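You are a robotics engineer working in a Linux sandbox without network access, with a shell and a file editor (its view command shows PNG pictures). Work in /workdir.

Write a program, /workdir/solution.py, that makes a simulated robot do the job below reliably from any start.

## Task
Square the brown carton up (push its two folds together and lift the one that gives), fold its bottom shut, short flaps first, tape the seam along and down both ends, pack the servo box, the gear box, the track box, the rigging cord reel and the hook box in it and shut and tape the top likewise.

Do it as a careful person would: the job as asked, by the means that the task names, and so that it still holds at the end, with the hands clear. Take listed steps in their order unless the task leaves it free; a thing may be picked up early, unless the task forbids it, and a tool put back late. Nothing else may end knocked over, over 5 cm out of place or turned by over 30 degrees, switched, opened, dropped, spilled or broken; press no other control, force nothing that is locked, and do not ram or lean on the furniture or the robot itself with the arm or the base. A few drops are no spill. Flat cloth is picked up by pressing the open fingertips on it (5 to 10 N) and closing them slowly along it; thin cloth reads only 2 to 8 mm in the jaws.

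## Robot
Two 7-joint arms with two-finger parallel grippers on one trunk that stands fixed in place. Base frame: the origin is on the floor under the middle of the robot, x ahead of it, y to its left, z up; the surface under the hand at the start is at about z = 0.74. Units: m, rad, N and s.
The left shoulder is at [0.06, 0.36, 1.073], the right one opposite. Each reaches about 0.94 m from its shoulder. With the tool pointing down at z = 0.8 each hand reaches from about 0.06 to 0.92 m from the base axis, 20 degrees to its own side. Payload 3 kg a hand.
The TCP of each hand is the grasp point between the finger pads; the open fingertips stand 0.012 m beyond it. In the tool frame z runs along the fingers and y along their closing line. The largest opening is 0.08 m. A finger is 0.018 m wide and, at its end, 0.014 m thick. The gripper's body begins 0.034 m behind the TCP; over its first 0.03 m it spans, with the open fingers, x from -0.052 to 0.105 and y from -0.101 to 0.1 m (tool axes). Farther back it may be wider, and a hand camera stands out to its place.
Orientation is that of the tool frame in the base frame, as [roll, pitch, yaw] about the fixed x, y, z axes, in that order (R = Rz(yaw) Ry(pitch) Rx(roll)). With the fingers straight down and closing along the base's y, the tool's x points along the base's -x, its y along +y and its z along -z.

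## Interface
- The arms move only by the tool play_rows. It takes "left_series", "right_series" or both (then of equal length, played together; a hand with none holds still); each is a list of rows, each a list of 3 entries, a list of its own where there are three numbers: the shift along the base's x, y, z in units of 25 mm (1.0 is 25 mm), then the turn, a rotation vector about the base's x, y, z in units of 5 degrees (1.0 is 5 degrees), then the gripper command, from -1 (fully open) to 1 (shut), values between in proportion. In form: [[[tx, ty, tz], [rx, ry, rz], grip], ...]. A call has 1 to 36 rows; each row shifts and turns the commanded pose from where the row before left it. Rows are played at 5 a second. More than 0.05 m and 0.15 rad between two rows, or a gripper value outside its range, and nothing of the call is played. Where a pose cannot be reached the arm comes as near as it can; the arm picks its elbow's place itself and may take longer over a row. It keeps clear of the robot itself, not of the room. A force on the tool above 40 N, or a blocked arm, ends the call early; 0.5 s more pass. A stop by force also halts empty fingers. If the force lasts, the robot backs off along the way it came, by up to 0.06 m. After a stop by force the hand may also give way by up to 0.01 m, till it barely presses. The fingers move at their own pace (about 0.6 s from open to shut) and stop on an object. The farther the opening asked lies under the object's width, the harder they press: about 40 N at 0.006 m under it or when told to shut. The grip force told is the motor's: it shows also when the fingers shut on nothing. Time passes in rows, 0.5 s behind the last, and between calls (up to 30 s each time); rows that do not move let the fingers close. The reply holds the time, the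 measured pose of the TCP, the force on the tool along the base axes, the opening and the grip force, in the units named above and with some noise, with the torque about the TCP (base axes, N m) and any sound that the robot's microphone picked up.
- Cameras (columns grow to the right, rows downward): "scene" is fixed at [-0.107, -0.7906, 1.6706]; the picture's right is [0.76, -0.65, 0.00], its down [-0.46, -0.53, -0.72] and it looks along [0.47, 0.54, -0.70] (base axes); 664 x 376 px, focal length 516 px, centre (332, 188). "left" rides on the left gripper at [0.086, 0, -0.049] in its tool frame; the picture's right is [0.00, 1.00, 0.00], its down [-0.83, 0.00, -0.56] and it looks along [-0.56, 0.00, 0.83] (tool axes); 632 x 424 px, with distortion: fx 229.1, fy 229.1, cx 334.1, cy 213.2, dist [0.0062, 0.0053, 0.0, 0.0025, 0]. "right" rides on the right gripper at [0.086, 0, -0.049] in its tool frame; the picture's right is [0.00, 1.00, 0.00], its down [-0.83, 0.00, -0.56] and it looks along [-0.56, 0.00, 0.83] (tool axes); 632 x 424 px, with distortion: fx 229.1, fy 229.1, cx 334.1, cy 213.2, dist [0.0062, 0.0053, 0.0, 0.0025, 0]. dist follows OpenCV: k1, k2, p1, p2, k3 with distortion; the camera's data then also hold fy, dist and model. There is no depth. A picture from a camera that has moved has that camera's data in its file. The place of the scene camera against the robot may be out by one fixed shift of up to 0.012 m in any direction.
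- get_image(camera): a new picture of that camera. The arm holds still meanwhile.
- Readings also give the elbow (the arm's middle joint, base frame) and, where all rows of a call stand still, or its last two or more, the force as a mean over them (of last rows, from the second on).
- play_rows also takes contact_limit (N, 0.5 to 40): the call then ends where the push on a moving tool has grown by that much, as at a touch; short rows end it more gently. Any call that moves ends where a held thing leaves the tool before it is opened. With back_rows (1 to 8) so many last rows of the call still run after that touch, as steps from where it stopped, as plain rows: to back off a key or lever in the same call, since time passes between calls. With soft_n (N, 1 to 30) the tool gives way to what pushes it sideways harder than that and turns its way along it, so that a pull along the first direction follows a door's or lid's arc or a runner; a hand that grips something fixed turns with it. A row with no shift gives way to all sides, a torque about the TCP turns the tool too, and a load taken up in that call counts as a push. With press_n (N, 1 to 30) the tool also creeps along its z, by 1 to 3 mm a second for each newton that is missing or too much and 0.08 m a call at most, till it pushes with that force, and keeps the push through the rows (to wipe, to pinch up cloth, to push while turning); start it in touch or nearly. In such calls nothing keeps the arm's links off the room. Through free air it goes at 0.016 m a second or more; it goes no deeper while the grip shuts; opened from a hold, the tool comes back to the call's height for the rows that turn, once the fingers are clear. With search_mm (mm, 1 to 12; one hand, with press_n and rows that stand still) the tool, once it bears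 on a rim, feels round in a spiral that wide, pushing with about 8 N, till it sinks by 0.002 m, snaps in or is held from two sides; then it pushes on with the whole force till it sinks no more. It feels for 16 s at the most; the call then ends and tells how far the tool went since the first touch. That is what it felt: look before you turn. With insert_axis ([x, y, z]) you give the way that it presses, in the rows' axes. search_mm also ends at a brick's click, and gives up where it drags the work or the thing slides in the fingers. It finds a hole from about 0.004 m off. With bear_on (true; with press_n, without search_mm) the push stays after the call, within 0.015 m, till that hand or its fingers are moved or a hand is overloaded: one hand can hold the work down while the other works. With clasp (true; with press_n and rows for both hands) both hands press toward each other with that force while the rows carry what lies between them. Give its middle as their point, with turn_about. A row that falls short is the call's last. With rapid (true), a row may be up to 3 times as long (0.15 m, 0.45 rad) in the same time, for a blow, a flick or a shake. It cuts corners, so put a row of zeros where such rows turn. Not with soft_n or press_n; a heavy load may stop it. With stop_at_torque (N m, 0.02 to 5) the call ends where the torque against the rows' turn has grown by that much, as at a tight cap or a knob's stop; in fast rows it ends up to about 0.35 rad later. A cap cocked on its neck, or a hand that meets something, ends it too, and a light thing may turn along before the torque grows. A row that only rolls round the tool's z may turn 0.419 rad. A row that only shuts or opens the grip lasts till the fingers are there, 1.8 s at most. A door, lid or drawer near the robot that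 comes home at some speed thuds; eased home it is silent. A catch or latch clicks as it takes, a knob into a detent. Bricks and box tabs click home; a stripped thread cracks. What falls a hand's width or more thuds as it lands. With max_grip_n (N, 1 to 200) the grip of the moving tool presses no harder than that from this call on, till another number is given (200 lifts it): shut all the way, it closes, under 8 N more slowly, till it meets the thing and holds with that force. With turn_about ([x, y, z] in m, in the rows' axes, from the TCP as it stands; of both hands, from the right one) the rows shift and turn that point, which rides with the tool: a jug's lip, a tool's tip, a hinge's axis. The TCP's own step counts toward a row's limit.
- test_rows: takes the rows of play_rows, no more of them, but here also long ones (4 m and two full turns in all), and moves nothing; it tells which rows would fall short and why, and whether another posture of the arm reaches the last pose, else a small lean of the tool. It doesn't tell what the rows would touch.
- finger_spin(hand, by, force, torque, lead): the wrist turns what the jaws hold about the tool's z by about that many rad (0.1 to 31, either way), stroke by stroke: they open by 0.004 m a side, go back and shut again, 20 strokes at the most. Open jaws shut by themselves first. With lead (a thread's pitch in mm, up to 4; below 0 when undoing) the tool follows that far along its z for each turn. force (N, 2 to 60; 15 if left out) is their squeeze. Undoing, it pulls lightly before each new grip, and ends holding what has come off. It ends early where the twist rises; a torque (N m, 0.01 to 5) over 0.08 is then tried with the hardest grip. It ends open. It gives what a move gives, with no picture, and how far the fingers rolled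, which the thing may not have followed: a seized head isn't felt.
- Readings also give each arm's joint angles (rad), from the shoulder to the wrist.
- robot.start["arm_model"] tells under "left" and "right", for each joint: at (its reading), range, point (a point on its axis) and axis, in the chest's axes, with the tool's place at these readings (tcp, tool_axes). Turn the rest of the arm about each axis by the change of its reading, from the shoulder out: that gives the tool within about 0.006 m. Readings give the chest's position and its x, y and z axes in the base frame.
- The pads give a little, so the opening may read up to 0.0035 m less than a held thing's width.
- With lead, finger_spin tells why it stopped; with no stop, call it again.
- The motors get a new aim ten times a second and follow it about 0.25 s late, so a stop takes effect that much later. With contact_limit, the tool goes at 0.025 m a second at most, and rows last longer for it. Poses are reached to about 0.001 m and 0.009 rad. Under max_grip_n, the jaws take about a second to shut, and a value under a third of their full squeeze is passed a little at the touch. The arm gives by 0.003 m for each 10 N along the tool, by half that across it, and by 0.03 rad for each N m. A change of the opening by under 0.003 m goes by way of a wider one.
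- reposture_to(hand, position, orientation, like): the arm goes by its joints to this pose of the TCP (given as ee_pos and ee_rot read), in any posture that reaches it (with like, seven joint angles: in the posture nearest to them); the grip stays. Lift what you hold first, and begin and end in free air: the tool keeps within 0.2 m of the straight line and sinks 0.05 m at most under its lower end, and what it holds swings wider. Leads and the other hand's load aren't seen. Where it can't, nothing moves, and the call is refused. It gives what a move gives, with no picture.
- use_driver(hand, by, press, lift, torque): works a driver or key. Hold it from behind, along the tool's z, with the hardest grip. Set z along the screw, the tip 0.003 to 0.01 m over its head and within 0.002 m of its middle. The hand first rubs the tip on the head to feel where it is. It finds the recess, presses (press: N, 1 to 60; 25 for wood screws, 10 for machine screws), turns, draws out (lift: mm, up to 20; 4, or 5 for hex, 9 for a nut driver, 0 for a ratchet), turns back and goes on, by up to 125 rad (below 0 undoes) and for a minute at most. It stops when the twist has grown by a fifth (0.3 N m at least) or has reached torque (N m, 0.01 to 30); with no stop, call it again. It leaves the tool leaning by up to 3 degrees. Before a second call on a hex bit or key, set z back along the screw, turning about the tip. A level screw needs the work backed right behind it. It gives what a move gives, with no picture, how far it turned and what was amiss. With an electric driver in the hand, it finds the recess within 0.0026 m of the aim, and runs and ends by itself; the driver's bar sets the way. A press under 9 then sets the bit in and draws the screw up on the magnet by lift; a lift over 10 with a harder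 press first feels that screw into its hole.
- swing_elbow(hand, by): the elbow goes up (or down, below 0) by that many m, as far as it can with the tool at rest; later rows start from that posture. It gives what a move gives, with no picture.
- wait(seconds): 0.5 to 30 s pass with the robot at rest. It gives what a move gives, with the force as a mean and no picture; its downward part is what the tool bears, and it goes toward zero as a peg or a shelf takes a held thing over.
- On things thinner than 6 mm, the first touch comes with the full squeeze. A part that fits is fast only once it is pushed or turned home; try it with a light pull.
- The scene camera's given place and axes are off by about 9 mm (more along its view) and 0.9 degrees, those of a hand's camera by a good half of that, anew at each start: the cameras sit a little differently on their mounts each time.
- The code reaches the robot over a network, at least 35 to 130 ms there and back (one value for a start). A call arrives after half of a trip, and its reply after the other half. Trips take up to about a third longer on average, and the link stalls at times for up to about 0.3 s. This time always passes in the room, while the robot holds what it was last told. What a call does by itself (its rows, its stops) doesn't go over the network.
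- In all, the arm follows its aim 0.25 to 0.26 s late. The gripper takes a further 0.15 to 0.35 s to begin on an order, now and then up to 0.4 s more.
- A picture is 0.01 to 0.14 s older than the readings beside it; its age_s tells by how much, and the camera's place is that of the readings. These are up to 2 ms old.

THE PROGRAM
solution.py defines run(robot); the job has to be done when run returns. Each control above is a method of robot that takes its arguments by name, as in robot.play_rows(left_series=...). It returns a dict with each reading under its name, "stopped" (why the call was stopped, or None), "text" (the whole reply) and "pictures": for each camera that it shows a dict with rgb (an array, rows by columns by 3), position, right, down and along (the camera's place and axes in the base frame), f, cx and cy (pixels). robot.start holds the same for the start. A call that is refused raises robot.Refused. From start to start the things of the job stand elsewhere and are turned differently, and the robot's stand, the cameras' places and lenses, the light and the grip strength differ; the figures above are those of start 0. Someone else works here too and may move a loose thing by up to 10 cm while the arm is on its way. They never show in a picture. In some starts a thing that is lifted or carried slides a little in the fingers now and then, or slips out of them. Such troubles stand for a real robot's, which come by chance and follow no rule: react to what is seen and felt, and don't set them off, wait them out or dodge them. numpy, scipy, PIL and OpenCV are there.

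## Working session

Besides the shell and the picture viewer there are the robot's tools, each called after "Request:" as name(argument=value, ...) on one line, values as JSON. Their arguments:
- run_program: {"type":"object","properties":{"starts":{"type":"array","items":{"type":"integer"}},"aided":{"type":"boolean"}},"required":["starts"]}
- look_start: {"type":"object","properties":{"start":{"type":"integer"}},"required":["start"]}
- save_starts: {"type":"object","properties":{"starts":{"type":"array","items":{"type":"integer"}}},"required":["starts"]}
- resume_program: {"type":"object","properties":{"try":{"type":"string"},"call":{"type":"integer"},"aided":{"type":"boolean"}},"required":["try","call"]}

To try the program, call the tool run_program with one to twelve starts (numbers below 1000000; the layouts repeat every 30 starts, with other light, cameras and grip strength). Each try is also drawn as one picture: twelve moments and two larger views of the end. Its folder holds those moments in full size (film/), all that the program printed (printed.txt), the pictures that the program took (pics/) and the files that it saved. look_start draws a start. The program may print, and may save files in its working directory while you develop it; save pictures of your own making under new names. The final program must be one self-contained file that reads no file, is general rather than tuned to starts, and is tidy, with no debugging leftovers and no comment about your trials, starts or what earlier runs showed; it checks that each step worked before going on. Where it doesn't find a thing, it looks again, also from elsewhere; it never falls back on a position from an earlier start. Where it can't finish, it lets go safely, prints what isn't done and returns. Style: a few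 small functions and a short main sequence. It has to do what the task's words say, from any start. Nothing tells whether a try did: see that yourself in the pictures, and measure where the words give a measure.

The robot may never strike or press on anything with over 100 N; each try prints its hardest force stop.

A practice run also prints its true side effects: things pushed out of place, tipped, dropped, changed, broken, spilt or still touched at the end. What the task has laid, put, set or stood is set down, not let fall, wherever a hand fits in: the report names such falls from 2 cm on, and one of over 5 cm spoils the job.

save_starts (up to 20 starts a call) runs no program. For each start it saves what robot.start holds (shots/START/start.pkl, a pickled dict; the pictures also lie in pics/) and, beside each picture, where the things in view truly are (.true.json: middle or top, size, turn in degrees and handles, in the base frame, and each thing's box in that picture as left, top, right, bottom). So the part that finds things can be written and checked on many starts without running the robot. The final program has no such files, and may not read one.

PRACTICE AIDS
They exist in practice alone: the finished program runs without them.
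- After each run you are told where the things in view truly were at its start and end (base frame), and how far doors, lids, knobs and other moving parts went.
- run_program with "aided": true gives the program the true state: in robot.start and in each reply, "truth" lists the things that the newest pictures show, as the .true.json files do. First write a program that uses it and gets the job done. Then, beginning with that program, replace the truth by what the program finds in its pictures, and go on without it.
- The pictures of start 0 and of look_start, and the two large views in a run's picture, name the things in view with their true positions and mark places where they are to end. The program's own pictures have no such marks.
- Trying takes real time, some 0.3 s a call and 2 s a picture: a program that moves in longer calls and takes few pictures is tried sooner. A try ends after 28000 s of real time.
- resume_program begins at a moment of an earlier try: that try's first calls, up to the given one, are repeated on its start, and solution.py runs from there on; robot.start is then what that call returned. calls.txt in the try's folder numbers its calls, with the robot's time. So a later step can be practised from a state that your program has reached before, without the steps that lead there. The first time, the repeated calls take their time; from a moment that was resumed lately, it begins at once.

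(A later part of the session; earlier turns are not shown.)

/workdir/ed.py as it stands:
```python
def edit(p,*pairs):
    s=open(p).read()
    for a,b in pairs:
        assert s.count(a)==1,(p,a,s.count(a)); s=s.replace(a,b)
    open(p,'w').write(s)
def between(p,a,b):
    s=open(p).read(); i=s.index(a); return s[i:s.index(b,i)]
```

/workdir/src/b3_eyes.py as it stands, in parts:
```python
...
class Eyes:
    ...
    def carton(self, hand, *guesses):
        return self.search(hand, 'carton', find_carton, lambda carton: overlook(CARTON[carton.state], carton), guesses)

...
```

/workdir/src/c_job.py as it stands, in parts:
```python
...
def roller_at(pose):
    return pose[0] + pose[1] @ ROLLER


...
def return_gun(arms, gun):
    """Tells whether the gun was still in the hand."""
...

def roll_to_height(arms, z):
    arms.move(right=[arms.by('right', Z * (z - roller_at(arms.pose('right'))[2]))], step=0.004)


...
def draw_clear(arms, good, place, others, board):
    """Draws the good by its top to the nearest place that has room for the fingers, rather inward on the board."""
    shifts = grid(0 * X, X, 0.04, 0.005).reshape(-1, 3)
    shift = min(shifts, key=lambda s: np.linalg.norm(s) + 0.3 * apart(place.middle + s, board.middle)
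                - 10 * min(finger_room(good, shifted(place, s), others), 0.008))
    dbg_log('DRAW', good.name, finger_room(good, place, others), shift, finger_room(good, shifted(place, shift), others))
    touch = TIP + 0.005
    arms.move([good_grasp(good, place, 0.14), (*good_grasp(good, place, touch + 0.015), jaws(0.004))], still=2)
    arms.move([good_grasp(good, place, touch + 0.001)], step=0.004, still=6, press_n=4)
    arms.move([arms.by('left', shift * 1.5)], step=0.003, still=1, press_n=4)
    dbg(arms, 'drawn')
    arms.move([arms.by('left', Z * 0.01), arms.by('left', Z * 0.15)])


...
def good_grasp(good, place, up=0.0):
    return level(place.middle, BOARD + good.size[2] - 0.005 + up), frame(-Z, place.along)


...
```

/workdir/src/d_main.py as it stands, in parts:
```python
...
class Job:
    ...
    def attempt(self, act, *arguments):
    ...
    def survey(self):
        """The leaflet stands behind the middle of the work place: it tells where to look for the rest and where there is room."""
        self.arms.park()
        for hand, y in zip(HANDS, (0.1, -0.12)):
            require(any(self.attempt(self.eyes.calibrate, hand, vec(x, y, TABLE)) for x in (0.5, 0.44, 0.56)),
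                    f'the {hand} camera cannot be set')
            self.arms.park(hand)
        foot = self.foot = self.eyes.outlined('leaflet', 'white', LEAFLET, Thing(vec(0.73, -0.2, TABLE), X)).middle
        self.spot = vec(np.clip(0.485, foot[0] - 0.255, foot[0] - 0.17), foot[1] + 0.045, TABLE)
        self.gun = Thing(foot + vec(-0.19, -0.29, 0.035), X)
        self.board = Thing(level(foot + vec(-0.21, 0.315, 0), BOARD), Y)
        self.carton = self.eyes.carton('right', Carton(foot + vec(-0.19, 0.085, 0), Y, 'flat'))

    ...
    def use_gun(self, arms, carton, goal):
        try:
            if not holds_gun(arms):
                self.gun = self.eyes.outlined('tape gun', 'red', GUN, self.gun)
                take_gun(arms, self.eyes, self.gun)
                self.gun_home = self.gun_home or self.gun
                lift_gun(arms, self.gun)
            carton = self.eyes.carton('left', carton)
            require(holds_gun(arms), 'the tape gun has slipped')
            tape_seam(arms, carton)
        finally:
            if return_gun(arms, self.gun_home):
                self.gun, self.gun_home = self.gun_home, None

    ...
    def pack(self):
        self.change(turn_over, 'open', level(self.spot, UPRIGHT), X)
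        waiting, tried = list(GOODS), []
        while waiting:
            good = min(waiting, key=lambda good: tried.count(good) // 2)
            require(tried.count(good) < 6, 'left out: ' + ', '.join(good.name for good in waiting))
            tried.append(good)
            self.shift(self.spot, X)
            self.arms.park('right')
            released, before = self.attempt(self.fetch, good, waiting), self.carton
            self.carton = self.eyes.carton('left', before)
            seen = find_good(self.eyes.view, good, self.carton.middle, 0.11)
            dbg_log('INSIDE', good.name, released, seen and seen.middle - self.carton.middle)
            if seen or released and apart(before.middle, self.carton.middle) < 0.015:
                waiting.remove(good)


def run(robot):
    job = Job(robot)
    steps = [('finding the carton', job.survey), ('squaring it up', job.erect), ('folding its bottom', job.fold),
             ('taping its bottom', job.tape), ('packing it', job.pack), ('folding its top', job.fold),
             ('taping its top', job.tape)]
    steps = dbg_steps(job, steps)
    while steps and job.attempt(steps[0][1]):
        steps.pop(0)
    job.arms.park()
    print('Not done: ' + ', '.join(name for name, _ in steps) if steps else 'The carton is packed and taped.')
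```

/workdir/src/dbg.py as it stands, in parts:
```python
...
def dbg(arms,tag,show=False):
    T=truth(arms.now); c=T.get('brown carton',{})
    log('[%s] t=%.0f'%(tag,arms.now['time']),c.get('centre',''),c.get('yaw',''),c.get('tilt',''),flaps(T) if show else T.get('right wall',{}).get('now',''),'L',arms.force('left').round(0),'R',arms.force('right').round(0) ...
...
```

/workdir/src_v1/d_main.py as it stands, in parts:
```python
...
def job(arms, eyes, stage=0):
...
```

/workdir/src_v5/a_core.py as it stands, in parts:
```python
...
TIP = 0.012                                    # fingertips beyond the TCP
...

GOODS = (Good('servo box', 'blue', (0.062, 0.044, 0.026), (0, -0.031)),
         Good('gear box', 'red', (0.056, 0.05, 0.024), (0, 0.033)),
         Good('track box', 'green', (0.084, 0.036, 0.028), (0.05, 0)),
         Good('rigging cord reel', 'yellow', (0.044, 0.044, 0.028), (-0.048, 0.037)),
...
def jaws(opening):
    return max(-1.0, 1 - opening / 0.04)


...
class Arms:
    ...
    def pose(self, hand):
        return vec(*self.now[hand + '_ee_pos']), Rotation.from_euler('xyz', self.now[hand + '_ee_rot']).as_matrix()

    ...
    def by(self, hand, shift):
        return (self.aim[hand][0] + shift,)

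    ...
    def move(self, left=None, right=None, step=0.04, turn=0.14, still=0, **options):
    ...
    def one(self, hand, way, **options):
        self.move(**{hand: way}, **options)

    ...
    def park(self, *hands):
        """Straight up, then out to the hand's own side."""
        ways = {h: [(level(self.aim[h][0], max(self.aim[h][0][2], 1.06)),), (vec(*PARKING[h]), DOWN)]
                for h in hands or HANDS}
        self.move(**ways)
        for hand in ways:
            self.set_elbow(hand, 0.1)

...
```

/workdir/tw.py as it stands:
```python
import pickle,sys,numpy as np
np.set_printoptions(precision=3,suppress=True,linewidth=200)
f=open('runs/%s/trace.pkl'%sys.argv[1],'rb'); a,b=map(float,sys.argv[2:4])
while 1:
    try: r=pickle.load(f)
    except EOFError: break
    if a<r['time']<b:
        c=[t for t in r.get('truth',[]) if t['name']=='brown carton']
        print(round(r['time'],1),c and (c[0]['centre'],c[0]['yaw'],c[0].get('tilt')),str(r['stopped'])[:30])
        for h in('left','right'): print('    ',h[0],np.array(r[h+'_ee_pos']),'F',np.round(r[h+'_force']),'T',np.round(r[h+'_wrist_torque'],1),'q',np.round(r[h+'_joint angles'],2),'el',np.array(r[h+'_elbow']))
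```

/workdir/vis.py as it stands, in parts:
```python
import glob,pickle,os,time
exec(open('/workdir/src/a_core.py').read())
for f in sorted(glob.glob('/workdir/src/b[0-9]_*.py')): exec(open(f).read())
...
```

Request:
run_program(starts=[104,116,99,91,95,97], aided=true)

```text
start 104: the program ran to its end; ended at 896 s after 393 calls; force stops 0; side effects: none; picture: runs/064_start104/film.png
truly, at the start (base frame, m): brown carton middle [0.56, -0.19, 0.742], turned -74.0 degrees; servo box middle [0.549, 0.09, 0.759], turned -83.0 degrees; brown carton inside top [0.522, -0.201, 0.813], turned -74.0 degrees; gear box middle [0.554, -0.01, 0.758], turned -92.0 degrees; track box middle [0.46, 0.078, 0.76], turned -90.0 degrees; rigging cord reel middle [0.464, -0.024, 0.76], turned 93.0 degrees; hook box middle [0.639, 0.029, 0.761], turned -81.0 degrees; yellow duster middle [0.685, 0.259, 0.756]; brown carton back wall middle [0.599, -0.324, 0.751], turned to 178.0 degrees (shut 90.0, open 0.0); brown carton back bottom flap middle [0.521, -0.347, 0.751], turned to 0.0 degrees (shut 90.0, open 0.0); brown carton right wall middle [0.607, -0.353, 0.744], turned to 2.0 degrees (shut 90.0, open 0.0); brown carton right bottom flap middle [0.533, -0.375, 0.744], turned to -0.0 degrees (shut 90.0, open 0.0); brown carton back top flap middle [0.677, -0.302, 0.751], turned to 0.0 degrees (shut 90.0, open 0.0); blue bench towel middle [0.545, 0.29, 0.756]; brown carton front bottom flap middle [0.482, -0.212, 0.742], turned to 0.0 degrees (shut 90.0, open 0.0); brown carton left wall middle [0.552, -0.161, 0.748], turned to 2.0 degrees (shut 90.0, open 0.0)
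truly, at the end (base frame, m): brown carton middle [0.497, -0.165, 0.787], turned 29.0 degrees; servo box middle [0.547, -0.253, 0.756], turned -61.0 degrees; track box middle [0.574, -0.2, 0.761], turned -61.0 degrees; brown carton back top flap middle [0.549, -0.259, 0.833], turned to 89.9 degrees (shut 90.0, open 0.0); red tape gun middle [0.571, -0.547, 0.775], turned 1.0 degrees; brown carton left top flap middle [0.474, -0.26, 0.829], turned to 90.0 degrees (shut 90.0, open 0.0); brown carton back wall middle [0.567, -0.29, 0.787], turned to 90.1 degrees (shut 90.0, open 0.0); blue bench towel middle [0.545, 0.29, 0.756]; yellow duster middle [0.685, 0.259, 0.756]; brown carton right top flap middle [0.59, -0.195, 0.829], turned to 90.0 degrees (shut 90.0, open 0.0); tape gun board middle [0.568, -0.548, 0.743], turned -90.0 degrees; brown carton front top flap middle [0.514, -0.196, 0.833], turned to 90.3 degrees (shut 90.0, open 0.0); brown carton left wall middle [0.443, -0.277, 0.787], turned to 89.9 degrees (shut 90.0, open 0.0); goods board middle [0.547, 0.04, 0.743], turned -87.0 degrees; brown carton back bottom flap middle [0.549, -0.259, 0.742], turned to 90.0 degrees (shut 90.0, open 0.0); brown carton right wall middle [0.621, -0.178, 0.787], turned to 89.9 degrees (shut 90.0, open 0.0)
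truly, parts that move: brown carton back wall turns from 90 (shut) to 0 (open) degrees: 178 at the start, 45 to 178 on the way, 90.1 at the end; brown carton back bottom flap turns from 90 (shut) to 0 (open) degrees: 0 at the start, -0.2 to 90 on the way, 90 at the end; brown carton right wall turns from 90 (shut) to 0 (open) degrees: 2 at the start, 2 to 135 on the way, 89.9 at the end; brown carton right bottom flap turns from 90 (shut) to 0 (open) degrees: -0 at the start, -0 to 134.2 on the way, 89.7 at the end; brown carton back top flap turns from 90 (shut) to 0 (open) degrees: 0 at the start, -0.4 to 90 on the way, 89.9 at the end; brown carton front bottom flap turns from 90 (shut) to 0 (open) degrees: 0 at the start, 0 to 90.3 on the way, 90 at the end; brown carton left wall turns from 90 (shut) to 0 (open) degrees: 2 at the start, 2 to 135 on the way, 89.9 at the end; brown carton left top flap turns from 90 (shut) to 0 (open) degrees: 0 at the start, -1.5 to 134.2 on the way, 90 at the end
Mishap: the rigging cord reel has been moved
The carton is packed and taped.

start 116: the program ran to its end; ended at 966 s after 415 calls; force stops 2, the hardest at 40 N; side effects: none; picture: runs/064_start116/film.png
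truly, at the start (base frame, m): brown carton middle [0.517, -0.042, 0.742], turned -75.0 degrees; servo box middle [0.483, 0.248, 0.76], turned -86.0 degrees; brown carton inside top [0.479, -0.052, 0.813], turned -75.0 degrees; gear box middle [0.483, 0.148, 0.758], turned -95.0 degrees; track box middle [0.393, 0.239, 0.761], turned -93.0 degrees; rigging cord reel middle [0.393, 0.137, 0.76], turned 90.0 degrees; hook box middle [0.57, 0.183, 0.761], turned -84.0 degrees; yellow duster middle [0.635, 0.408, 0.756]; brown carton back bottom flap middle [0.475, -0.198, 0.751], turned to 0.0 degrees (shut 90.0, open 0.0); brown carton back wall middle [0.554, -0.177, 0.751], turned to 178.0 degrees (shut 90.0, open 0.0); blue bench towel middle [0.495, 0.44, 0.756]; goods board middle [0.478, 0.198, 0.743], turned -90.0 degrees; brown carton right bottom flap middle [0.487, -0.226, 0.744], turned to -0.0 degrees (shut 90.0, open 0.0); brown carton back top flap middle [0.632, -0.156, 0.751], turned to 0.0 degrees (shut 90.0, open 0.0); brown carton front bottom flap middle [0.438, -0.063, 0.742], turned to 0.0 degrees (shut 90.0, open 0.0); brown carton left bottom flap middle [0.434, -0.033, 0.748], turned to 0.0 degrees (shut 90.0, open 0.0)
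truly, at the end (base frame, m): brown carton middle [0.487, -0.019, 0.787], turned 37.0 degrees; servo box middle [0.548, -0.1, 0.756], turned -53.0 degrees; brown carton inside top [0.53, -0.076, 0.748], turned 37.0 degrees; track box middle [0.57, -0.049, 0.761], turned -53.0 degrees; red tape gun middle [0.51, -0.379, 0.775], turned -7.0 degrees; brown carton right top flap middle [0.583, -0.036, 0.829], turned to 90.0 degrees (shut 90.0, open 0.0); brown carton front top flap middle [0.508, -0.047, 0.833], turned to 90.3 degrees (shut 90.0, open 0.0); goods board middle [0.477, 0.204, 0.744], turned -89.0 degrees; tape gun board middle [0.506, -0.381, 0.743], turned -99.0 degrees; brown carton right wall middle [0.611, -0.014, 0.787], turned to 89.9 degrees (shut 90.0, open 0.0); blue club t-shirt middle [0.655, -0.665, 0.771]; brown carton back top flap middle [0.552, -0.105, 0.833], turned to 89.9 degrees (shut 90.0, open 0.0); yellow duster middle [0.635, 0.409, 0.756]; brown carton left top flap middle [0.477, -0.116, 0.829], turned to 90.0 degrees (shut 90.0, open 0.0); blue bench towel middle [0.495, 0.44, 0.756]; brown carton right bottom flap middle [0.583, -0.036, 0.745], turned to 89.7 degrees (shut 90.0, open 0.0)
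truly, parts that move: brown carton back bottom flap turns from 90 (shut) to 0 (open) degrees: 0 at the start, -0.2 to 90.1 on the way, 90 at the end; brown carton back wall turns from 90 (shut) to 0 (open) degrees: 178 at the start, 45 to 178 on the way, 90.1 at the end; brown carton right bottom flap turns from 90 (shut) to 0 (open) degrees: -0 at the start, -0.2 to 134.6 on the way, 89.7 at the end; brown carton back top flap turns from 90 (shut) to 0 (open) degrees: 0 at the start, -0.8 to 90.2 on the way, 89.9 at the end; brown carton front bottom flap turns from 90 (shut) to 0 (open) degrees: 0 at the start, 0 to 90.4 on the way, 90 at the end; brown carton left bottom flap turns from 90 (shut) to 0 (open) degrees: 0 at the start, 0 to 134.1 on the way, 89.7 at the end; brown carton left top flap turns from 90 (shut) to 0 (open) degrees: 0 at the start, -1.5 to 134.4 on the way, 90 at the end; brown carton left wall turns from 90 (shut) to 0 (open) degrees: 2 at the start, 2 to 135 on the way, 89.9 at the end
Mishap: stopped in row 5 (left hand): the force on the tool passed its limit at 40 N (the readings are from after the stop); the commanded pose is now the measured one
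Mishap: stopped in row 5 (left hand): the force on the tool passed its limit at 40 N (the readings are from after the stop); the commanded pose is now the measured one
The carton is packed and taped.

start 99: the program ran to its end; ended at 947 s after 417 calls; force stops 0; side effects: none; picture: runs/064_start99/film.png
truly, at the start (base frame, m): brown carton middle [0.436, -0.179, 0.742], turned -100.0 degrees; servo box middle [0.455, 0.095, 0.759], turned -86.0 degrees; brown carton inside top [0.397, -0.172, 0.813], turned -100.0 degrees; gear box middle [0.455, -0.005, 0.758], turned -95.0 degrees; track box middle [0.365, 0.087, 0.76], turned -93.0 degrees; rigging cord reel middle [0.365, -0.015, 0.76], turned 90.0 degrees; hook box middle [0.542, 0.03, 0.761], turned -84.0 degrees; brown carton back top flap middle [0.492, -0.331, 0.751], turned to 0.0 degrees (shut 90.0, open 0.0); leaflet middle [0.75, -0.275, 0.873], turned -90.0 degrees; brown carton back wall middle [0.411, -0.317, 0.751], turned to 178.0 degrees (shut 90.0, open 0.0); yellow duster middle [0.585, 0.259, 0.756]; red tape gun middle [0.455, -0.535, 0.775], turned 5.0 degrees; brown carton front top flap middle [0.516, -0.193, 0.742], turned to 0.0 degrees (shut 90.0, open 0.0); brown carton left top flap middle [0.517, -0.163, 0.748], turned to 0.0 degrees (shut 90.0, open 0.0); goods board middle [0.45, 0.045, 0.743], turned -90.0 degrees; tape gun board middle [0.454, -0.535, 0.743], turned -85.0 degrees
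truly, at the end (base frame, m): brown carton middle [0.452, -0.165, 0.787], turned 30.0 degrees; servo box middle [0.503, -0.251, 0.756], turned -61.0 degrees; track box middle [0.53, -0.199, 0.761], turned -61.0 degrees; brown carton back top flap middle [0.506, -0.258, 0.833], turned to 89.7 degrees (shut 90.0, open 0.0); red tape gun middle [0.455, -0.531, 0.775], turned 8.0 degrees; yellow duster middle [0.585, 0.259, 0.756]; brown carton back wall middle [0.523, -0.29, 0.787], turned to 90.1 degrees (shut 90.0, open 0.0); brown carton left top flap middle [0.43, -0.26, 0.829], turned to 90.0 degrees (shut 90.0, open 0.0); leaflet middle [0.75, -0.275, 0.873], turned -90.0 degrees; brown carton right top flap middle [0.545, -0.194, 0.829], turned to 90.0 degrees (shut 90.0, open 0.0); blue bench towel middle [0.445, 0.29, 0.756]; brown carton front top flap middle [0.47, -0.196, 0.833], turned to 90.3 degrees (shut 90.0, open 0.0); tape gun board middle [0.454, -0.535, 0.743], turned -85.0 degrees; brown carton left wall middle [0.399, -0.277, 0.787], turned to 89.9 degrees (shut 90.0, open 0.0); goods board middle [0.45, 0.045, 0.743], turned -90.0 degrees; brown carton back bottom flap middle [0.506, -0.258, 0.742], turned to 90.0 degrees (shut 90.0, open 0.0)
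truly, parts that move: brown carton back top flap turns from 90 (shut) to 0 (open) degrees: 0 at the start, -1.4 to 89.8 on the way, 89.7 at the end; brown carton back wall turns from 90 (shut) to 0 (open) degrees: 178 at the start, 45 to 178 on the way, 90.1 at the end; brown carton front top flap turns from 90 (shut) to 0 (open) degrees: 0 at the start, -0.2 to 90.3 on the way, 90.3 at the end; brown carton left top flap turns from 90 (shut) to 0 (open) degrees: 0 at the start, -1.1 to 134.2 on the way, 90 at the end; brown carton left wall turns from 90 (shut) to 0 (open) degrees: 2 at the start, 2 to 135 on the way, 89.9 at the end; brown carton left bottom flap turns from 90 (shut) to 0 (open) degrees: 0 at the start, 0 to 134.1 on the way, 89.7 at the end; brown carton front bottom flap turns from 90 (shut) to 0 (open) degrees: 0 at the start, 0 to 90.3 on the way, 90 at the end; brown carton back bottom flap turns from 90 (shut) to 0 (open) degrees: 0 at the start, -0.3 to 90 on the way, 90 at the end
Mishap: stopped in row 11 (left hand): the held thing left the tool; the commanded pose is now the measured one
The carton is packed and taped.

start 91: the program ran to its end; ended at 1021 s after 456 calls; force stops 0; side effects: none; picture: runs/064_start91/film.png
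truly, at the start (base frame, m): brown carton middle [0.423, -0.077, 0.742], turned -89.0 degrees; servo box middle [0.457, 0.195, 0.759], turned -87.0 degrees; brown carton inside top [0.384, -0.077, 0.813], turned -89.0 degrees; gear box middle [0.456, 0.095, 0.758], turned -96.0 degrees; track box middle [0.367, 0.188, 0.76], turned -94.0 degrees; rigging cord reel middle [0.366, 0.086, 0.76], turned 89.0 degrees; hook box middle [0.544, 0.13, 0.761], turned -85.0 degrees; brown carton back top flap middle [0.506, -0.216, 0.751], turned to 0.0 degrees (shut 90.0, open 0.0); brown carton right top flap middle [0.503, -0.246, 0.744], turned to -0.0 degrees (shut 90.0, open 0.0); brown carton back wall middle [0.425, -0.217, 0.751], turned to 178.0 degrees (shut 90.0, open 0.0); yellow duster middle [0.585, 0.359, 0.756]; brown carton right wall middle [0.426, -0.247, 0.744], turned to 2.0 degrees (shut 90.0, open 0.0); leaflet middle [0.746, -0.183, 0.873], turned -88.0 degrees; brown carton back bottom flap middle [0.344, -0.218, 0.751], turned to 0.0 degrees (shut 90.0, open 0.0); brown carton front top flap middle [0.505, -0.076, 0.742], turned to 0.0 degrees (shut 90.0, open 0.0); brown carton right bottom flap middle [0.348, -0.248, 0.744], turned to -0.0 degrees (shut 90.0, open 0.0)
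truly, at the end (base frame, m): brown carton middle [0.444, -0.078, 0.787], turned 35.0 degrees; red tape gun middle [0.443, -0.444, 0.775], turned -4.0 degrees; tape gun board middle [0.446, -0.45, 0.743], turned -96.0 degrees; yellow duster middle [0.585, 0.359, 0.756]; goods board middle [0.452, 0.146, 0.743], turned -91.0 degrees; brown carton back top flap middle [0.505, -0.167, 0.833], turned to 89.6 degrees (shut 90.0, open 0.0); brown carton right top flap middle [0.539, -0.1, 0.829], turned to 90.0 degrees (shut 90.0, open 0.0); brown carton back wall middle [0.526, -0.196, 0.787], turned to 90.2 degrees (shut 90.0, open 0.0); brown carton left top flap middle [0.43, -0.175, 0.829], turned to 90.0 degrees (shut 90.0, open 0.0); blue bench towel middle [0.445, 0.39, 0.756]; brown carton front top flap middle [0.464, -0.108, 0.833], turned to 90.3 degrees (shut 90.0, open 0.0); brown carton right wall middle [0.568, -0.079, 0.787], turned to 89.8 degrees (shut 90.0, open 0.0); leaflet middle [0.746, -0.183, 0.873], turned -88.0 degrees; blue club t-shirt middle [0.605, -0.715, 0.771]
truly, parts that move: brown carton back top flap turns from 90 (shut) to 0 (open) degrees: 0 at the start, -0.6 to 90.1 on the way, 89.6 at the end; brown carton right top flap turns from 90 (shut) to 0 (open) degrees: -0 at the start, -0 to 134.2 on the way, 90 at the end; brown carton back wall turns from 90 (shut) to 0 (open) degrees: 178 at the start, 45 to 178 on the way, 90.2 at the end; brown carton right wall turns from 90 (shut) to 0 (open) degrees: 2 at the start, 2 to 135 on the way, 89.8 at the end; brown carton back bottom flap turns from 90 (shut) to 0 (open) degrees: 0 at the start, 0 to 90.1 on the way, 90 at the end; brown carton front top flap turns from 90 (shut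) to 0 (open) degrees: 0 at the start, -0.3 to 90.3 on the way, 90.3 at the end; brown carton right bottom flap turns from 90 (shut) to 0 (open) degrees: -0 at the start, -0 to 134.4 on the way, 89.7 at the end; brown carton left top flap turns from 90 (shut) to 0 (open) degrees: 0 at the start, -1 to 134.2 on the way, 90 at the end
Mishap: stopped in row 7 (left hand): the held thing left the tool; the commanded pose is now the measured one
Mishap: the tape did not run off all the way
The carton is packed and taped.

start 95: the program ran to its end; ended at 877 s after 381 calls; force stops 0; side effects: none; picture: runs/064_start95/film.png
truly, at the start (base frame, m): brown carton middle [0.489, -0.187, 0.742], turned -93.0 degrees; servo box middle [0.433, 0.093, 0.759], turned -87.0 degrees; brown carton inside top [0.45, -0.184, 0.813], turned -93.0 degrees; gear box middle [0.431, -0.007, 0.758], turned -96.0 degrees; track box middle [0.343, 0.086, 0.76], turned -94.0 degrees; rigging cord reel middle [0.341, -0.015, 0.76], turned 89.0 degrees; hook box middle [0.519, 0.026, 0.761], turned -85.0 degrees; yellow duster middle [0.585, 0.259, 0.756]; red tape gun middle [0.461, -0.528, 0.775], turned -7.0 degrees; goods board middle [0.427, 0.043, 0.743], turned -91.0 degrees; brown carton back wall middle [0.481, -0.326, 0.751], turned to 178.0 degrees (shut 90.0, open 0.0); brown carton right wall middle [0.479, -0.357, 0.744], turned to 2.0 degrees (shut 90.0, open 0.0); brown carton back top flap middle [0.562, -0.331, 0.751], turned to 0.0 degrees (shut 90.0, open 0.0); brown carton right top flap middle [0.556, -0.361, 0.744], turned to -0.0 degrees (shut 90.0, open 0.0); blue bench towel middle [0.445, 0.29, 0.756]; brown carton right bottom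 flap middle [0.402, -0.352, 0.744], turned to -0.0 degrees (shut 90.0, open 0.0)
truly, at the end (base frame, m): brown carton middle [0.454, -0.163, 0.787], turned 29.0 degrees; servo box middle [0.503, -0.25, 0.756], turned -61.0 degrees; track box middle [0.531, -0.199, 0.761], turned -61.0 degrees; brown carton back top flap middle [0.507, -0.257, 0.833], turned to 89.6 degrees (shut 90.0, open 0.0); red tape gun middle [0.458, -0.525, 0.775], turned -5.0 degrees; yellow duster middle [0.585, 0.259, 0.756]; brown carton back wall middle [0.525, -0.288, 0.787], turned to 90.2 degrees (shut 90.0, open 0.0); brown carton left top flap middle [0.432, -0.258, 0.829], turned to 90.0 degrees (shut 90.0, open 0.0); leaflet middle [0.75, -0.275, 0.873], turned -90.0 degrees; brown carton right top flap middle [0.547, -0.193, 0.829], turned to 90.0 degrees (shut 90.0, open 0.0); blue bench towel middle [0.445, 0.29, 0.756]; brown carton front top flap middle [0.472, -0.194, 0.833], turned to 90.3 degrees (shut 90.0, open 0.0); tape gun board middle [0.46, -0.528, 0.743], turned -97.0 degrees; brown carton left wall middle [0.401, -0.275, 0.787], turned to 89.8 degrees (shut 90.0, open 0.0); brown carton back bottom flap middle [0.507, -0.257, 0.742], turned to 90.0 degrees (shut 90.0, open 0.0); brown carton right wall middle [0.578, -0.176, 0.787], turned to 89.8 degrees (shut 90.0, open 0.0)
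truly, parts that move: brown carton back wall turns from 90 (shut) to 0 (open) degrees: 178 at the start, 45 to 178 on the way, 90.2 at the end; brown carton right wall turns from 90 (shut) to 0 (open) degrees: 2 at the start, 2 to 135 on the way, 89.8 at the end; brown carton back top flap turns from 90 (shut) to 0 (open) degrees: 0 at the start, -0.5 to 89.8 on the way, 89.6 at the end; brown carton right top flap turns from 90 (shut) to 0 (open) degrees: -0 at the start, -0 to 132.9 on the way, 90 at the end; brown carton right bottom flap turns from 90 (shut) to 0 (open) degrees: -0 at the start, -0 to 134.4 on the way, 89.7 at the end; brown carton left wall turns from 90 (shut) to 0 (open) degrees: 2 at the start, 2 to 135 on the way, 89.8 at the end; brown carton left bottom flap turns from 90 (shut) to 0 (open) degrees: 0 at the start, 0 to 134 on the way, 89.7 at the end; brown carton left top flap turns from 90 (shut) to 0 (open) degrees: 0 at the start, 0 to 134.4 on the way, 90 at the end
The carton is packed and taped.

start 97: the program ran to its end; ended at 889 s after 396 calls; force stops 0; side effects: none; picture: runs/064_start97/film.png
truly, at the start (base frame, m): brown carton middle [0.483, -0.188, 0.742], turned -91.0 degrees; servo box middle [0.518, 0.085, 0.759], turned -87.0 degrees; brown carton inside top [0.443, -0.187, 0.813], turned -91.0 degrees; gear box middle [0.517, -0.015, 0.758], turned -96.0 degrees; track box middle [0.428, 0.078, 0.76], turned -94.0 degrees; rigging cord reel middle [0.427, -0.024, 0.76], turned 89.0 degrees; hook box middle [0.604, 0.019, 0.761], turned -85.0 degrees; yellow duster middle [0.635, 0.259, 0.756]; blue bench towel middle [0.495, 0.29, 0.756]; brown carton back top flap middle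 [0.563, -0.329, 0.751], turned to 0.0 degrees (shut 90.0, open 0.0); goods board middle [0.512, 0.035, 0.743], turned -91.0 degrees; brown carton back wall middle [0.482, -0.328, 0.751], turned to 178.0 degrees (shut 90.0, open 0.0); leaflet middle [0.8, -0.275, 0.873], turned -90.0 degrees; red tape gun middle [0.502, -0.571, 0.775], turned 12.0 degrees; brown carton back bottom flap middle [0.4, -0.327, 0.751], turned to 0.0 degrees (shut 90.0, open 0.0); tape gun board middle [0.501, -0.572, 0.743], turned -78.0 degrees
truly, at the end (base frame, m): brown carton middle [0.497, -0.165, 0.787], turned 30.0 degrees; servo box middle [0.546, -0.252, 0.756], turned -61.0 degrees; track box middle [0.574, -0.203, 0.761], turned -60.0 degrees; brown carton back top flap middle [0.55, -0.259, 0.833], turned to 89.6 degrees (shut 90.0, open 0.0); brown carton left top flap middle [0.475, -0.26, 0.829], turned to 90.0 degrees (shut 90.0, open 0.0); red tape gun middle [0.504, -0.569, 0.775], turned 14.0 degrees; brown carton back wall middle [0.568, -0.29, 0.787], turned to 90.1 degrees (shut 90.0, open 0.0); yellow duster middle [0.635, 0.259, 0.756]; blue bench towel middle [0.495, 0.29, 0.756]; brown carton front top flap middle [0.514, -0.196, 0.833], turned to 90.3 degrees (shut 90.0, open 0.0); brown carton right top flap middle [0.59, -0.195, 0.829], turned to 90.0 degrees (shut 90.0, open 0.0); brown carton left wall middle [0.444, -0.278, 0.787], turned to 89.9 degrees (shut 90.0, open 0.0); tape gun board middle [0.501, -0.572, 0.743], turned -78.0 degrees; leaflet middle [0.8, -0.275, 0.873], turned -90.0 degrees; goods board middle [0.512, 0.035, 0.743], turned -91.0 degrees; brown carton back bottom flap middle [0.55, -0.259, 0.742], turned to 90.0 degrees (shut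 90.0, open 0.0)
truly, parts that move: brown carton back top flap turns from 90 (shut) to 0 (open) degrees: 0 at the start, -0.5 to 89.9 on the way, 89.6 at the end; brown carton back wall turns from 90 (shut) to 0 (open) degrees: 178 at the start, 45 to 178 on the way, 90.1 at the end; brown carton back bottom flap turns from 90 (shut) to 0 (open) degrees: 0 at the start, -0.6 to 90 on the way, 90 at the end; brown carton left wall turns from 90 (shut) to 0 (open) degrees: 2 at the start, 2 to 135 on the way, 89.9 at the end; brown carton left top flap turns from 90 (shut) to 0 (open) degrees: 0 at the start, -1.5 to 134.4 on the way, 90 at the end; brown carton left bottom flap turns from 90 (shut) to 0 (open) degrees: 0 at the start, 0 to 134.1 on the way, 89.7 at the end; brown carton front top flap turns from 90 (shut) to 0 (open) degrees: 0 at the start, 0 to 90.3 on the way, 90.3 at the end; brown carton front bottom flap turns from 90 (shut) to 0 (open) degrees: 0 at the start, 0 to 90.3 on the way, 90 at the end
Mishap: stopped in row 13 (right hand): the held thing left the tool; the commanded pose is now the measured one
The carton is packed and taped.
```

```bash
cd /workdir; python3 sm.py 064 | cut -c1-250
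```

```text
== 064_start104 393 895.6 s play_rows
    d44 F2.2 F4.0!r d28!r d10!r far top-94/13!r top-63/13!rr top79/13!rrrrrrrr top95/13!r corner d8 F1.8 F5.0!r d27!r d38 F5.0 d41!r lean 41 laid 18!s away
   [MISHAP the rigging cord reel has been moved] t=544 [0.5, -0.156, 0.787] 0.0 90  L [0. 0. 0.] R [ 0.  0. -0.]
   INSIDE rigging cord reel False None
   LOOK41 t=583 l open 0.506 -0.227 0 err 5.6 1.1 0.1 | open 1.62 
    d44 F2.6 F4.4!r d27!r d11!r far top-92/12!r top-61/12!rr top74/12!rrrrrrrr top94/12!r corner d8 F1.2 F5.4!r d25!r d39!r lean 41 laid 18!s away
== 064_start116 415 966.0 s play_rows
    d43 F2.7 F4.7!r d28!r d10!r far top-93/13!r top-63/13!rr top74/13!rrrrrrrr top95/13!r corner d8 F1.0 F4.4!r d26!r d39!r lean 41 laid 18!s away
     TXT t=504 ['stopped in row 5 (left hand): the force on the tool passed its limit at 40 N (the readings are from after the stop); the commanded pose is now the measured one']
   [MISHAP stopped in row 5 (left hand): the force on the tool passed its limit at 40 N (the readings are from after the stop); the commanded pose is now the measured one] t=507 [0.484, -0.009,
   INSIDE gear box False None
     TXT t=528 ['stopped in row 5 (left hand): the force on the tool passed its limit at 40 N (the readings are from after the stop); the commanded pose is now the measured one']
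   [MISHAP stopped in row 5 (left hand): the force on the tool passed its limit at 40 N (the readings are from after the stop); the commanded pose is now the measured one] t=531 [0.484, -0.009,
   INSIDE gear box False None
    d44 F2.7 F4.5!r d28!r d10!r far top-94/14!r top-62/14!rr top76/14!rrrrrrrr top94/14!r corner!r d27 F3.2 F3.9!r d38 F5.1!r lean 41 laid 18!s away
== 064_start91 456 1020.9 s play_rows
    d44 F1.7 F4.2!r d28!r d10 F4.7!r far top-94/10!r top-62/10!rr top77/10!rrrrrrrr top94/10!r corner d8 F-0.2 F1.9 F3.5!r d27 F4.4!r d38 d42!r lean 41 laid 18!s away
     TXT t=486 ['stopped in row 7 (left hand): the held thing left the tool; the commanded pose is now the measured one']
   [MISHAP stopped in row 7 (left hand): the held thing left the tool; the commanded pose is now the measured one] t=488 [0.479, -0.068, 0.788] 0.0 90  L [ 0. -0. -0.] R [ 0.  0. -0.]
   INSIDE gear box False None
     MOVED t=628 rigging cord reel [ 0.404 -0.094  0.77 ] [ 0.434 -0.215  0.77 ]
    d44 F2.1 F4.2!r d28 F4.7 d10!r far top-95/9!r top-62/9!rr top76/9!rrrrrrrr top94/9!r corner d8 F-0.2 F4.3!r d27!r d38 F4.4 F5.7 d42!r lean 41 laid 17!s away
   [MISHAP the tape did not run off all the way] t=877 [0.443, -0.077, 0.787] 35.0 90  L [-0. -0. -0.] R [-0.  0. -0.]
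    d44 F2.7 F4.1!r d28!r d10!r far top-94/11!r top-63/11!rr top75/11!rrrrrrrr top94/11!r corner d8 F0.6 F4.3!r d27!r d39 d42!r lean 41 laid 18!s away
== 064_start95 381 876.5 s play_rows
    d44 F0.5 F4.3!r d28!r d10 F4.8!r far top-94/11!r top-63/11!rr top80/11!rrrrrrrr top94/11!r corner d8 F0.5 F4.4!r d27!r d39 d42!r lean 41 laid 18!s away
    d44 F1.8 F4.3!r d28!r d11!r far top-95/11!r top-62/11!rr top74/11!rrrrrrrr top95/11!r corner d8 F0.1 F4.0!r d26!r d39 F4.2 F5.0!r lean 41 laid 18!rs away
== 064_start97 396 888.9 s play_rows
   LOOK12 t=94 r tube 0.481 -0.316 91 err -4.6 0.1 0.2 | tube 1.70, flat 0.83 bW=95 lW=85 rW=85
    d44 F3.2 F4.1!r d28!r d10 F4.5!r far top-93/13!r top-63/14!rr top77/14!rrrrrrrr top95/14!r corner d8 F1.1 F4.3!r d27 F4.5!r d39!r lean 41 laid 18!s away
     MOVED t=594 rigging cord reel [ 0.433 -0.189  0.771] [ 0.444 -0.277  0.771]
     TXT t=748 ['stopped in row 13 (right hand): the held thing left the tool; the commanded pose is now the measured one']
   [MISHAP stopped in row 13 (right hand): the held thing left the tool; the commanded pose is now the measured one] t=750 [0.496, -0.164, 0.787] 30.0 90 bT=47 lT=86 L [ 0.  0. -0.] R [ 0.  0. 
    d44 F2.9 F4.6!r d29!r d9!r far top-93/11!r top-62/11!rr top76/11!rrrrrrrr top94/11!r corner d8 F-0.1 F3.6!r d26!r d39 F4.6 d43!r lean 41 laid 18!s away
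== 064_start99 417 946.5 s play_rows
    d44 F2.3 F3.7!r d28 F4.6!r d11!r far top-92/13!r top-62/14!rr top78/13!rrrrrrrr top95/13!r corner d7 F0.9 F3.9!r d26 F4.3!r d38 F3.7 F5.1!r lean 41 laid 18!s away
     TXT t=575 ['heard: thud', 'stopped in row 11 (left hand): the held thing left the tool; the commanded pose is now the measured one']
   [MISHAP stopped in row 11 (left hand): the held thing left the tool; the commanded pose is now the measured one] t=577 [0.483, -0.155, 0.787] 0.0 89  L [-0.  0. -0.] R [0. 0. 0.]
   INSIDE hook box False None
   LOOK46 t=624 l hook box 0.491 -0.099 93 err 5.1 -0.5 -0.6 |  
    d44 F2.8 F4.4!r d28!r d10!r far top-95/10!r top-60/10!rr top75/11!rrrrrrrr top93/10!r corner d8 F0.3 F3.1 F4.7!r d27!r d38 F5.4!r lean 41 laid 18!s away
```

```bash
cd /workdir && awk '/INSIDE servo/,/INSIDE hook/' runs/064_start116/log.txt | cut -c1-150 | grep -v posture; python3 tw.py 064_start116 497 508 | grep -v "^     r"; awk '/INSIDE rigging/,/LOOK5[0-9]/' runs/064_start99/log.txt | cut -c1-150| grep -v posture; awk '/INSIDE track/,/INSIDE rigging cord reel True/' runs/064_start104/log.txt | cut -c1-150| grep -v posture
```

```text
INSIDE servo box True [-0.0015 -0.0295 -0.0415]
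LOOK27 t=497 l gear box 0.513 0.153 86 err 0.4 -0.1 0.2 |  
LOOK28 t=498 l gear box 0.513 0.154 87 err 0.6 -0.3 0.6 |  
DRAW gear box -0.011367349678588552 [-0.025  0.01   0.   ] 0.010043689748487981
  TXT t=504 ['stopped in row 5 (left hand): the force on the tool passed its limit at 40 N (the readings are from after the stop); the commanded pose 
[MISHAP stopped in row 5 (left hand): the force on the tool passed its limit at 40 N (the readings are from after the stop); the commanded pose is now
LOOK29 t=516 l open 0.484 -0.080 -0 err -0.1 0.1 -0.1 | open 1.87 
INSIDE gear box False None
LOOK30 t=521 l gear box 0.514 0.154 86 err 0.7 -0.9 0.1 |  
LOOK31 t=523 l gear box 0.514 0.154 87 err 0.8 -0.7 0.7 |  
DRAW gear box -0.005095336821894286 [-0.015  0.005  0.   ] 0.008244124751148347
  TXT t=528 ['stopped in row 5 (left hand): the force on the tool passed its limit at 40 N (the readings are from after the stop); the commanded pose 
[MISHAP stopped in row 5 (left hand): the force on the tool passed its limit at 40 N (the readings are from after the stop); the commanded pose is now
LOOK32 t=541 l open 0.484 -0.080 -0 err 0.0 0.4 -0.1 | open 1.87 
INSIDE gear box False None
LOOK33 t=545 l track box 0.393 0.241 87 err 2.3 0.4 -0.0 |  
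LOOK34 t=547 l track box 0.394 0.242 86 err 3.4 -0.7 -0.7 |  
LOOK35 t=551 l track box 0.392 0.238 88 err -0.8 0.5 0.6 |  
[good 0.0356] t=556 [0.484, -0.009, 0.788] 0.0 90  L [0. 0. 0.] R [-0. -0.  0.]
  TXT t=566 ['heard: thud']
LOOK36 t=571 l open 0.485 -0.080 0 err 1.3 0.4 0.3 | open 1.78 
INSIDE track box True [ 0.0495 -0.0015 -0.0415]
LOOK37 t=575 l rigging cord reel 0.393 0.139 90 err 2.0 -0.3 0.0 | disc 1.07 
LOOK38 t=577 l rigging cord reel 0.393 0.138 90 err 1.3 0.3 0.0 | disc 0.87 
LOOK39 t=581 l rigging cord reel 0.393 0.138 90 err 1.1 -0.2 0.0 | disc 0.68 
[good 0.0431] t=586 [0.484, -0.009, 0.788] 0.0 90 89.7 L [-0.  0.  0.] R [-0. -0.  0.]
  TXT t=595 ['heard: thud']
LOOK40 t=600 l open 0.483 -0.079 -0 err -1.6 1.0 -0.1 | open 1.70 
INSIDE rigging cord reel True [-0.0458  0.0373 -0.0135]
LOOK41 t=604 l hook box 0.578 0.184 104 err 0.4 -1.7 1.0 |  
LOOK42 t=606 l hook box 0.578 0.185 104 err 1.8 -2.5 1.0 |  
DRAW hook box -0.00719419659417804 [-0.005  0.025  0.   ] 0.008010817914156528
[drawn] t=616 [0.484, -0.008, 0.788] 0.0 90 89.7 L [-1. -3.  3.] R [0. 0. 0.]
LOOK43 t=620 l hook box 0.572 0.213 104 err 0.7 -1.6 -0.3 |  
LOOK44 t=624 l hook box 0.571 0.212 104 err -0.1 0.3 0.0 |  
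[good 0.0332] t=629 [0.484, -0.008, 0.788] 0.0 90 89.7 L [0. 0. 0.] R [ 0. -0.  0.]
  TXT t=639 ['heard: thud']
LOOK45 t=644 l open 0.482 -0.079 0 err -2.8 1.0 0.1 | open 1.84 
INSIDE hook box True [-0.0495 -0.0255 -0.0415]
498.4 ([0.484, -0.009, 0.788], 0.0, 90) None
     l [0.529 0.153 0.937] F [-0.  1.  0.] T [-0.  0.  0.] q [0.31 0.2  0.08 2.14 0.1  1.04 0.33] el [0.193 0.309 1.369]
502.7 ([0.484, -0.009, 0.788], 0.0, 90) None
     l [0.513 0.153 0.797] F [ 0. -0. -1.] T [0. 0. 0.] q [ 0.26  0.4   0.15  2.38 -0.16  0.38 -1.09] el [0.247 0.298 1.332]
504.2 ([0.484, -0.009, 0.788], 0.0, 90) stopped in row 5 (left hand): 
     l [0.514 0.153 0.783] F [-0.  0.  0.] T [-0.  0.  0.] q [ 0.26  0.44  0.14  2.37 -0.18  0.35 -1.08] el [0.258 0.296 1.327]
506.6 ([0.484, -0.009, 0.788], 0.0, 90) None
     l [0.514 0.153 0.783] F [ 0.  1. -0.] T [0. 0. 0.] q [ 0.26  0.44  0.14  2.37 -0.18  0.35 -1.08] el [0.256 0.295 1.321]
INSIDE rigging cord reel True [-0.0455  0.0389 -0.0135]
LOOK39 t=560 l hook box 0.543 0.032 97 err 1.4 -1.1 0.6 |  
LOOK40 t=562 l hook box 0.544 0.031 97 err 1.2 -1.8 0.8 |  
LOOK41 t=566 l hook box 0.543 0.030 96 err -0.5 -0.7 -0.3 |  
[good 0.0333] t=570 [0.483, -0.155, 0.787] 0.0 89 89.7 L [-0.  0.  0.] R [-0. -0. -0.]
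  TXT t=575 ['heard: thud', 'stopped in row 11 (left hand): the held thing left the tool; the commanded pose is now the measured one']
[MISHAP stopped in row 11 (left hand): the held thing left the tool; the commanded pose is now the measured one] t=577 [0.483, -0.155, 0.787] 0.0 89  
LOOK42 t=588 l open 0.482 -0.225 0 err -1.1 2.4 0.3 | open 1.70 
INSIDE hook box False None
LOOK43 t=592 l hook box 0.490 -0.100 94 err 3.8 0.3 0.4 |  
LOOK44 t=594 l hook box 0.491 -0.103 93 err 0.9 0.3 -0.8 |  
[pinch 0.0034] t=605 [0.482, -0.153, 0.787] 0.0 89 89.7 L [0. 0. 0.] R [ 0. -0. -0.]
  MOVED t=608 servo box [ 0.484 -0.255  0.758] [ 0.485 -0.301  0.757]
  MOVED t=608 gear box [ 0.482 -0.193  0.756] [ 0.483 -0.239  0.756]
  MOVED t=608 track box [ 0.533 -0.222  0.762] [ 0.533 -0.268  0.762]
  MOVED t=608 rigging cord reel [ 0.435 -0.185  0.762] [ 0.436 -0.231  0.762]
LOOK45 t=616 r open 0.483 -0.270 0 err -0.4 1.7 0.5 | open 1.86, open 1.86 
LOOK46 t=624 l hook box 0.491 -0.099 93 err 5.1 -0.5 -0.6 |  
[good 0.0333] t=628 [0.483, -0.2, 0.787] 0.0 89 89.7 L [ 0. -0. -0.] R [-0. -0.  0.]
[pinch 0.0030] t=641 [0.482, -0.199, 0.787] 0.0 89 89.7 L [ 0.  0. -1.] R [ 0. -0. -0.]
  MOVED t=644 servo box [ 0.484 -0.3    0.757] [ 0.484 -0.26   0.758]
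  MOVED t=644 gear box [ 0.482 -0.239  0.756] [ 0.483 -0.198  0.756]
  MOVED t=644 track box [ 0.533 -0.267  0.762] [ 0.533 -0.227  0.762]
  MOVED t=644 rigging cord reel [ 0.435 -0.23   0.762] [ 0.436 -0.189  0.761]
LOOK47 t=652 r open 0.483 -0.229 0 err -0.4 1.7 0.3 | open 1.89, open 1.89 
  TXT t=664 ['heard: thud']
LOOK48 t=668 l open 0.481 -0.229 1 err -1.7 1.7 0.8 | open 1.68 
INSIDE hook box True [-0.047  -0.031  -0.0415]
[pinch 0.0035] t=680 [0.483, -0.159, 0.787] 0.0 89 89.7 L [ 0. -0. -0.] R [ 0. -0. -0.]
  MOVED t=687 servo box [ 0.484 -0.26   0.757] [ 0.515 -0.23   0.757]
  MOVED t=687 gear box [ 0.483 -0.198  0.756] [ 0.453 -0.231  0.756]
  MOVED t=687 track box [ 0.533 -0.227  0.762] [ 0.482 -0.181  0.762]
  MOVED t=687 rigging cord reel [ 0.436 -0.189  0.762] [ 0.444 -0.278  0.762]
  MOVED t=687 hook box [ 0.432 -0.258  0.763] [ 0.513 -0.282  0.763]
LOOK49 t=696 r open 0.485 -0.231 90 err -0.1 0.8 0.2 | open 1.93, open 1.04 
[folded] t=717 [0.414, -0.231, 0.787] 90.0 90 lT=134 rT=134 L [ 0. -6.  6.] R [1. 7. 7.]
LOOK50 t=748 r half 0.487 -0.231 90 err 0.2 -0.9 0.4 | half 1.80, open 1.69 lT=81 rT=81
INSIDE track box True [ 0.057  -0.     -0.0415]
LOOK34 t=537 l rigging cord reel 0.465 -0.024 90 err -0.1 -0.6 0.0 | disc 0.83 
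LOOK35 t=539 l rigging cord reel 0.465 -0.024 90 err 0.1 -0.7 0.0 | disc 0.99 
LOOK36 t=543 l rigging cord reel 0.528 -0.022 90 err -1.2 0.7 0.0 | disc 0.70 
[MISHAP the rigging cord reel has been moved] t=544 [0.5, -0.156, 0.787] 0.0 90  L [0. 0. 0.] R [ 0.  0. -0.]
LOOK37 t=555 l open 0.499 -0.227 0 err -0.7 1.1 0.1 | open 1.71 
INSIDE rigging cord reel False None
LOOK38 t=559 l rigging cord reel 0.545 -0.020 90 err -0.1 -0.8 0.0 | disc 1.01 
LOOK39 t=560 l rigging cord reel 0.545 -0.020 90 err 0.2 -1.1 0.0 | disc 1.04 
LOOK40 t=564 l rigging cord reel 0.545 -0.021 90 err -0.8 -0.7 0.0 | disc 0.76 
[good 0.0431] t=569 [0.5, -0.156, 0.787] 0.0 90 89.8 L [-0.  0.  0.] R [-0.  0. -0.]
  TXT t=579 ['heard: thud']
LOOK41 t=583 l open 0.506 -0.227 0 err 5.6 1.1 0.1 | open 1.62 
INSIDE rigging cord reel True [-0.0523  0.0372 -0.0135]
```

```bash
cd /workdir && python3 - <<'E'
from ed import *
c='src/c_job.py'
edit(c,(between(c,"    touch = TIP + 0.005\n","    arms.move([arms.by('left', shift * 1.5)]"),
"""    arms.move([good_grasp(good, place, 0.14), (*good_grasp(good, place, 0.035), jaws(0.004))], still=2)
    with suppress(Trouble):
        arms.move([good_grasp(good, place, 0.012)], step=0.0015, contact_limit=3)
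    dbg(arms, 'touched')
"""),
 ("arms.move(right=[arms.by('right', Z * (z - roller_at(arms.pose('right'))[2]))], step=0.004)",
  "arms.move(right=[(), (), arms.by('right', Z * (z - roller_at(arms.pose('right'))[2]))], step=0.003)"),
 ("def roll_to_height(arms, z):\n",'def roll_to_height(arms, z):\n    """It pauses first, since rips in quick succession sound as one."""\n'))
edit('src/a_core.py',("(0, -0.031)","(0.003, -0.031)"),("(0, 0.033)","(0.004, 0.033)"),("(0.05, 0))","(0.052, 0))"))
d='src/d_main.py'
edit(d,("""            self.arms.park('right')
            released, before = self.attempt(self.fetch, good, waiting), self.carton
            self.carton = self.eyes.carton('left', before)
""","""            self.arms.park()
            released, before = self.attempt(self.fetch, good, waiting), self.carton
            self.arms.park()
            self.carton = self.eyes.carton('right', before)
"""),
("if return_gun(arms, self.gun_home):\n                self.gun, self.gun_home = self.gun_home, None",
 "home = self.gun_home or self.gun\n            if return_gun(arms, home):\n                self.gun, self.gun_home = home, None"),
("""    while steps and job.attempt(steps[0][1]):
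        steps.pop(0)
    job.arms.park()
""","""    with suppress(*job.mishaps):
        while steps and job.attempt(steps[0][1]):
            steps.pop(0)
        job.arms.park()
"""))
E
grep -E "CAL|leaflet|LOOK2[2-4] " runs/064_start116/log.txt | cut -c1-90; awk '$2>458 && $2<470' runs/064_start116/calls.txt | tr '\n' ';'
```

```text
CAL [10.1 -3.4 -7.6 -3.3  1.6 15.2] 1006 1300
CAL [-0.3 -2.2 -7.6  9.5 -0.6 -1.6] 699 1048
LOOK9 t=42 r leaflet 0.703 -0.124 0 err -0.4 1.3 -0.0 | white 1.74 
LOOK10 t=44 r leaflet 0.703 -0.124 0 err -0.0 0.6 -0.0 | white 1.68 
LOOK22 t=461 r open 0.484 -0.078 0 err -0.2 1.9 0.1 | open 1.86, taped 1.83 0.00 
LOOK23 t=467 l servo box 0.483 0.249 94 err 0.7 -0.5 -0.3 |  
LOOK24 t=469 l servo box 0.484 0.249 93 err 0.9 -1.0 -0.7 |  
188 460.7 s play_rows;189 460.8 s get_image;190 464.9 s play_rows;191 467.0 s play_rows;192 467.1 s get_image;193 468.6 s play_rows;194 468.7 s get_image;
```

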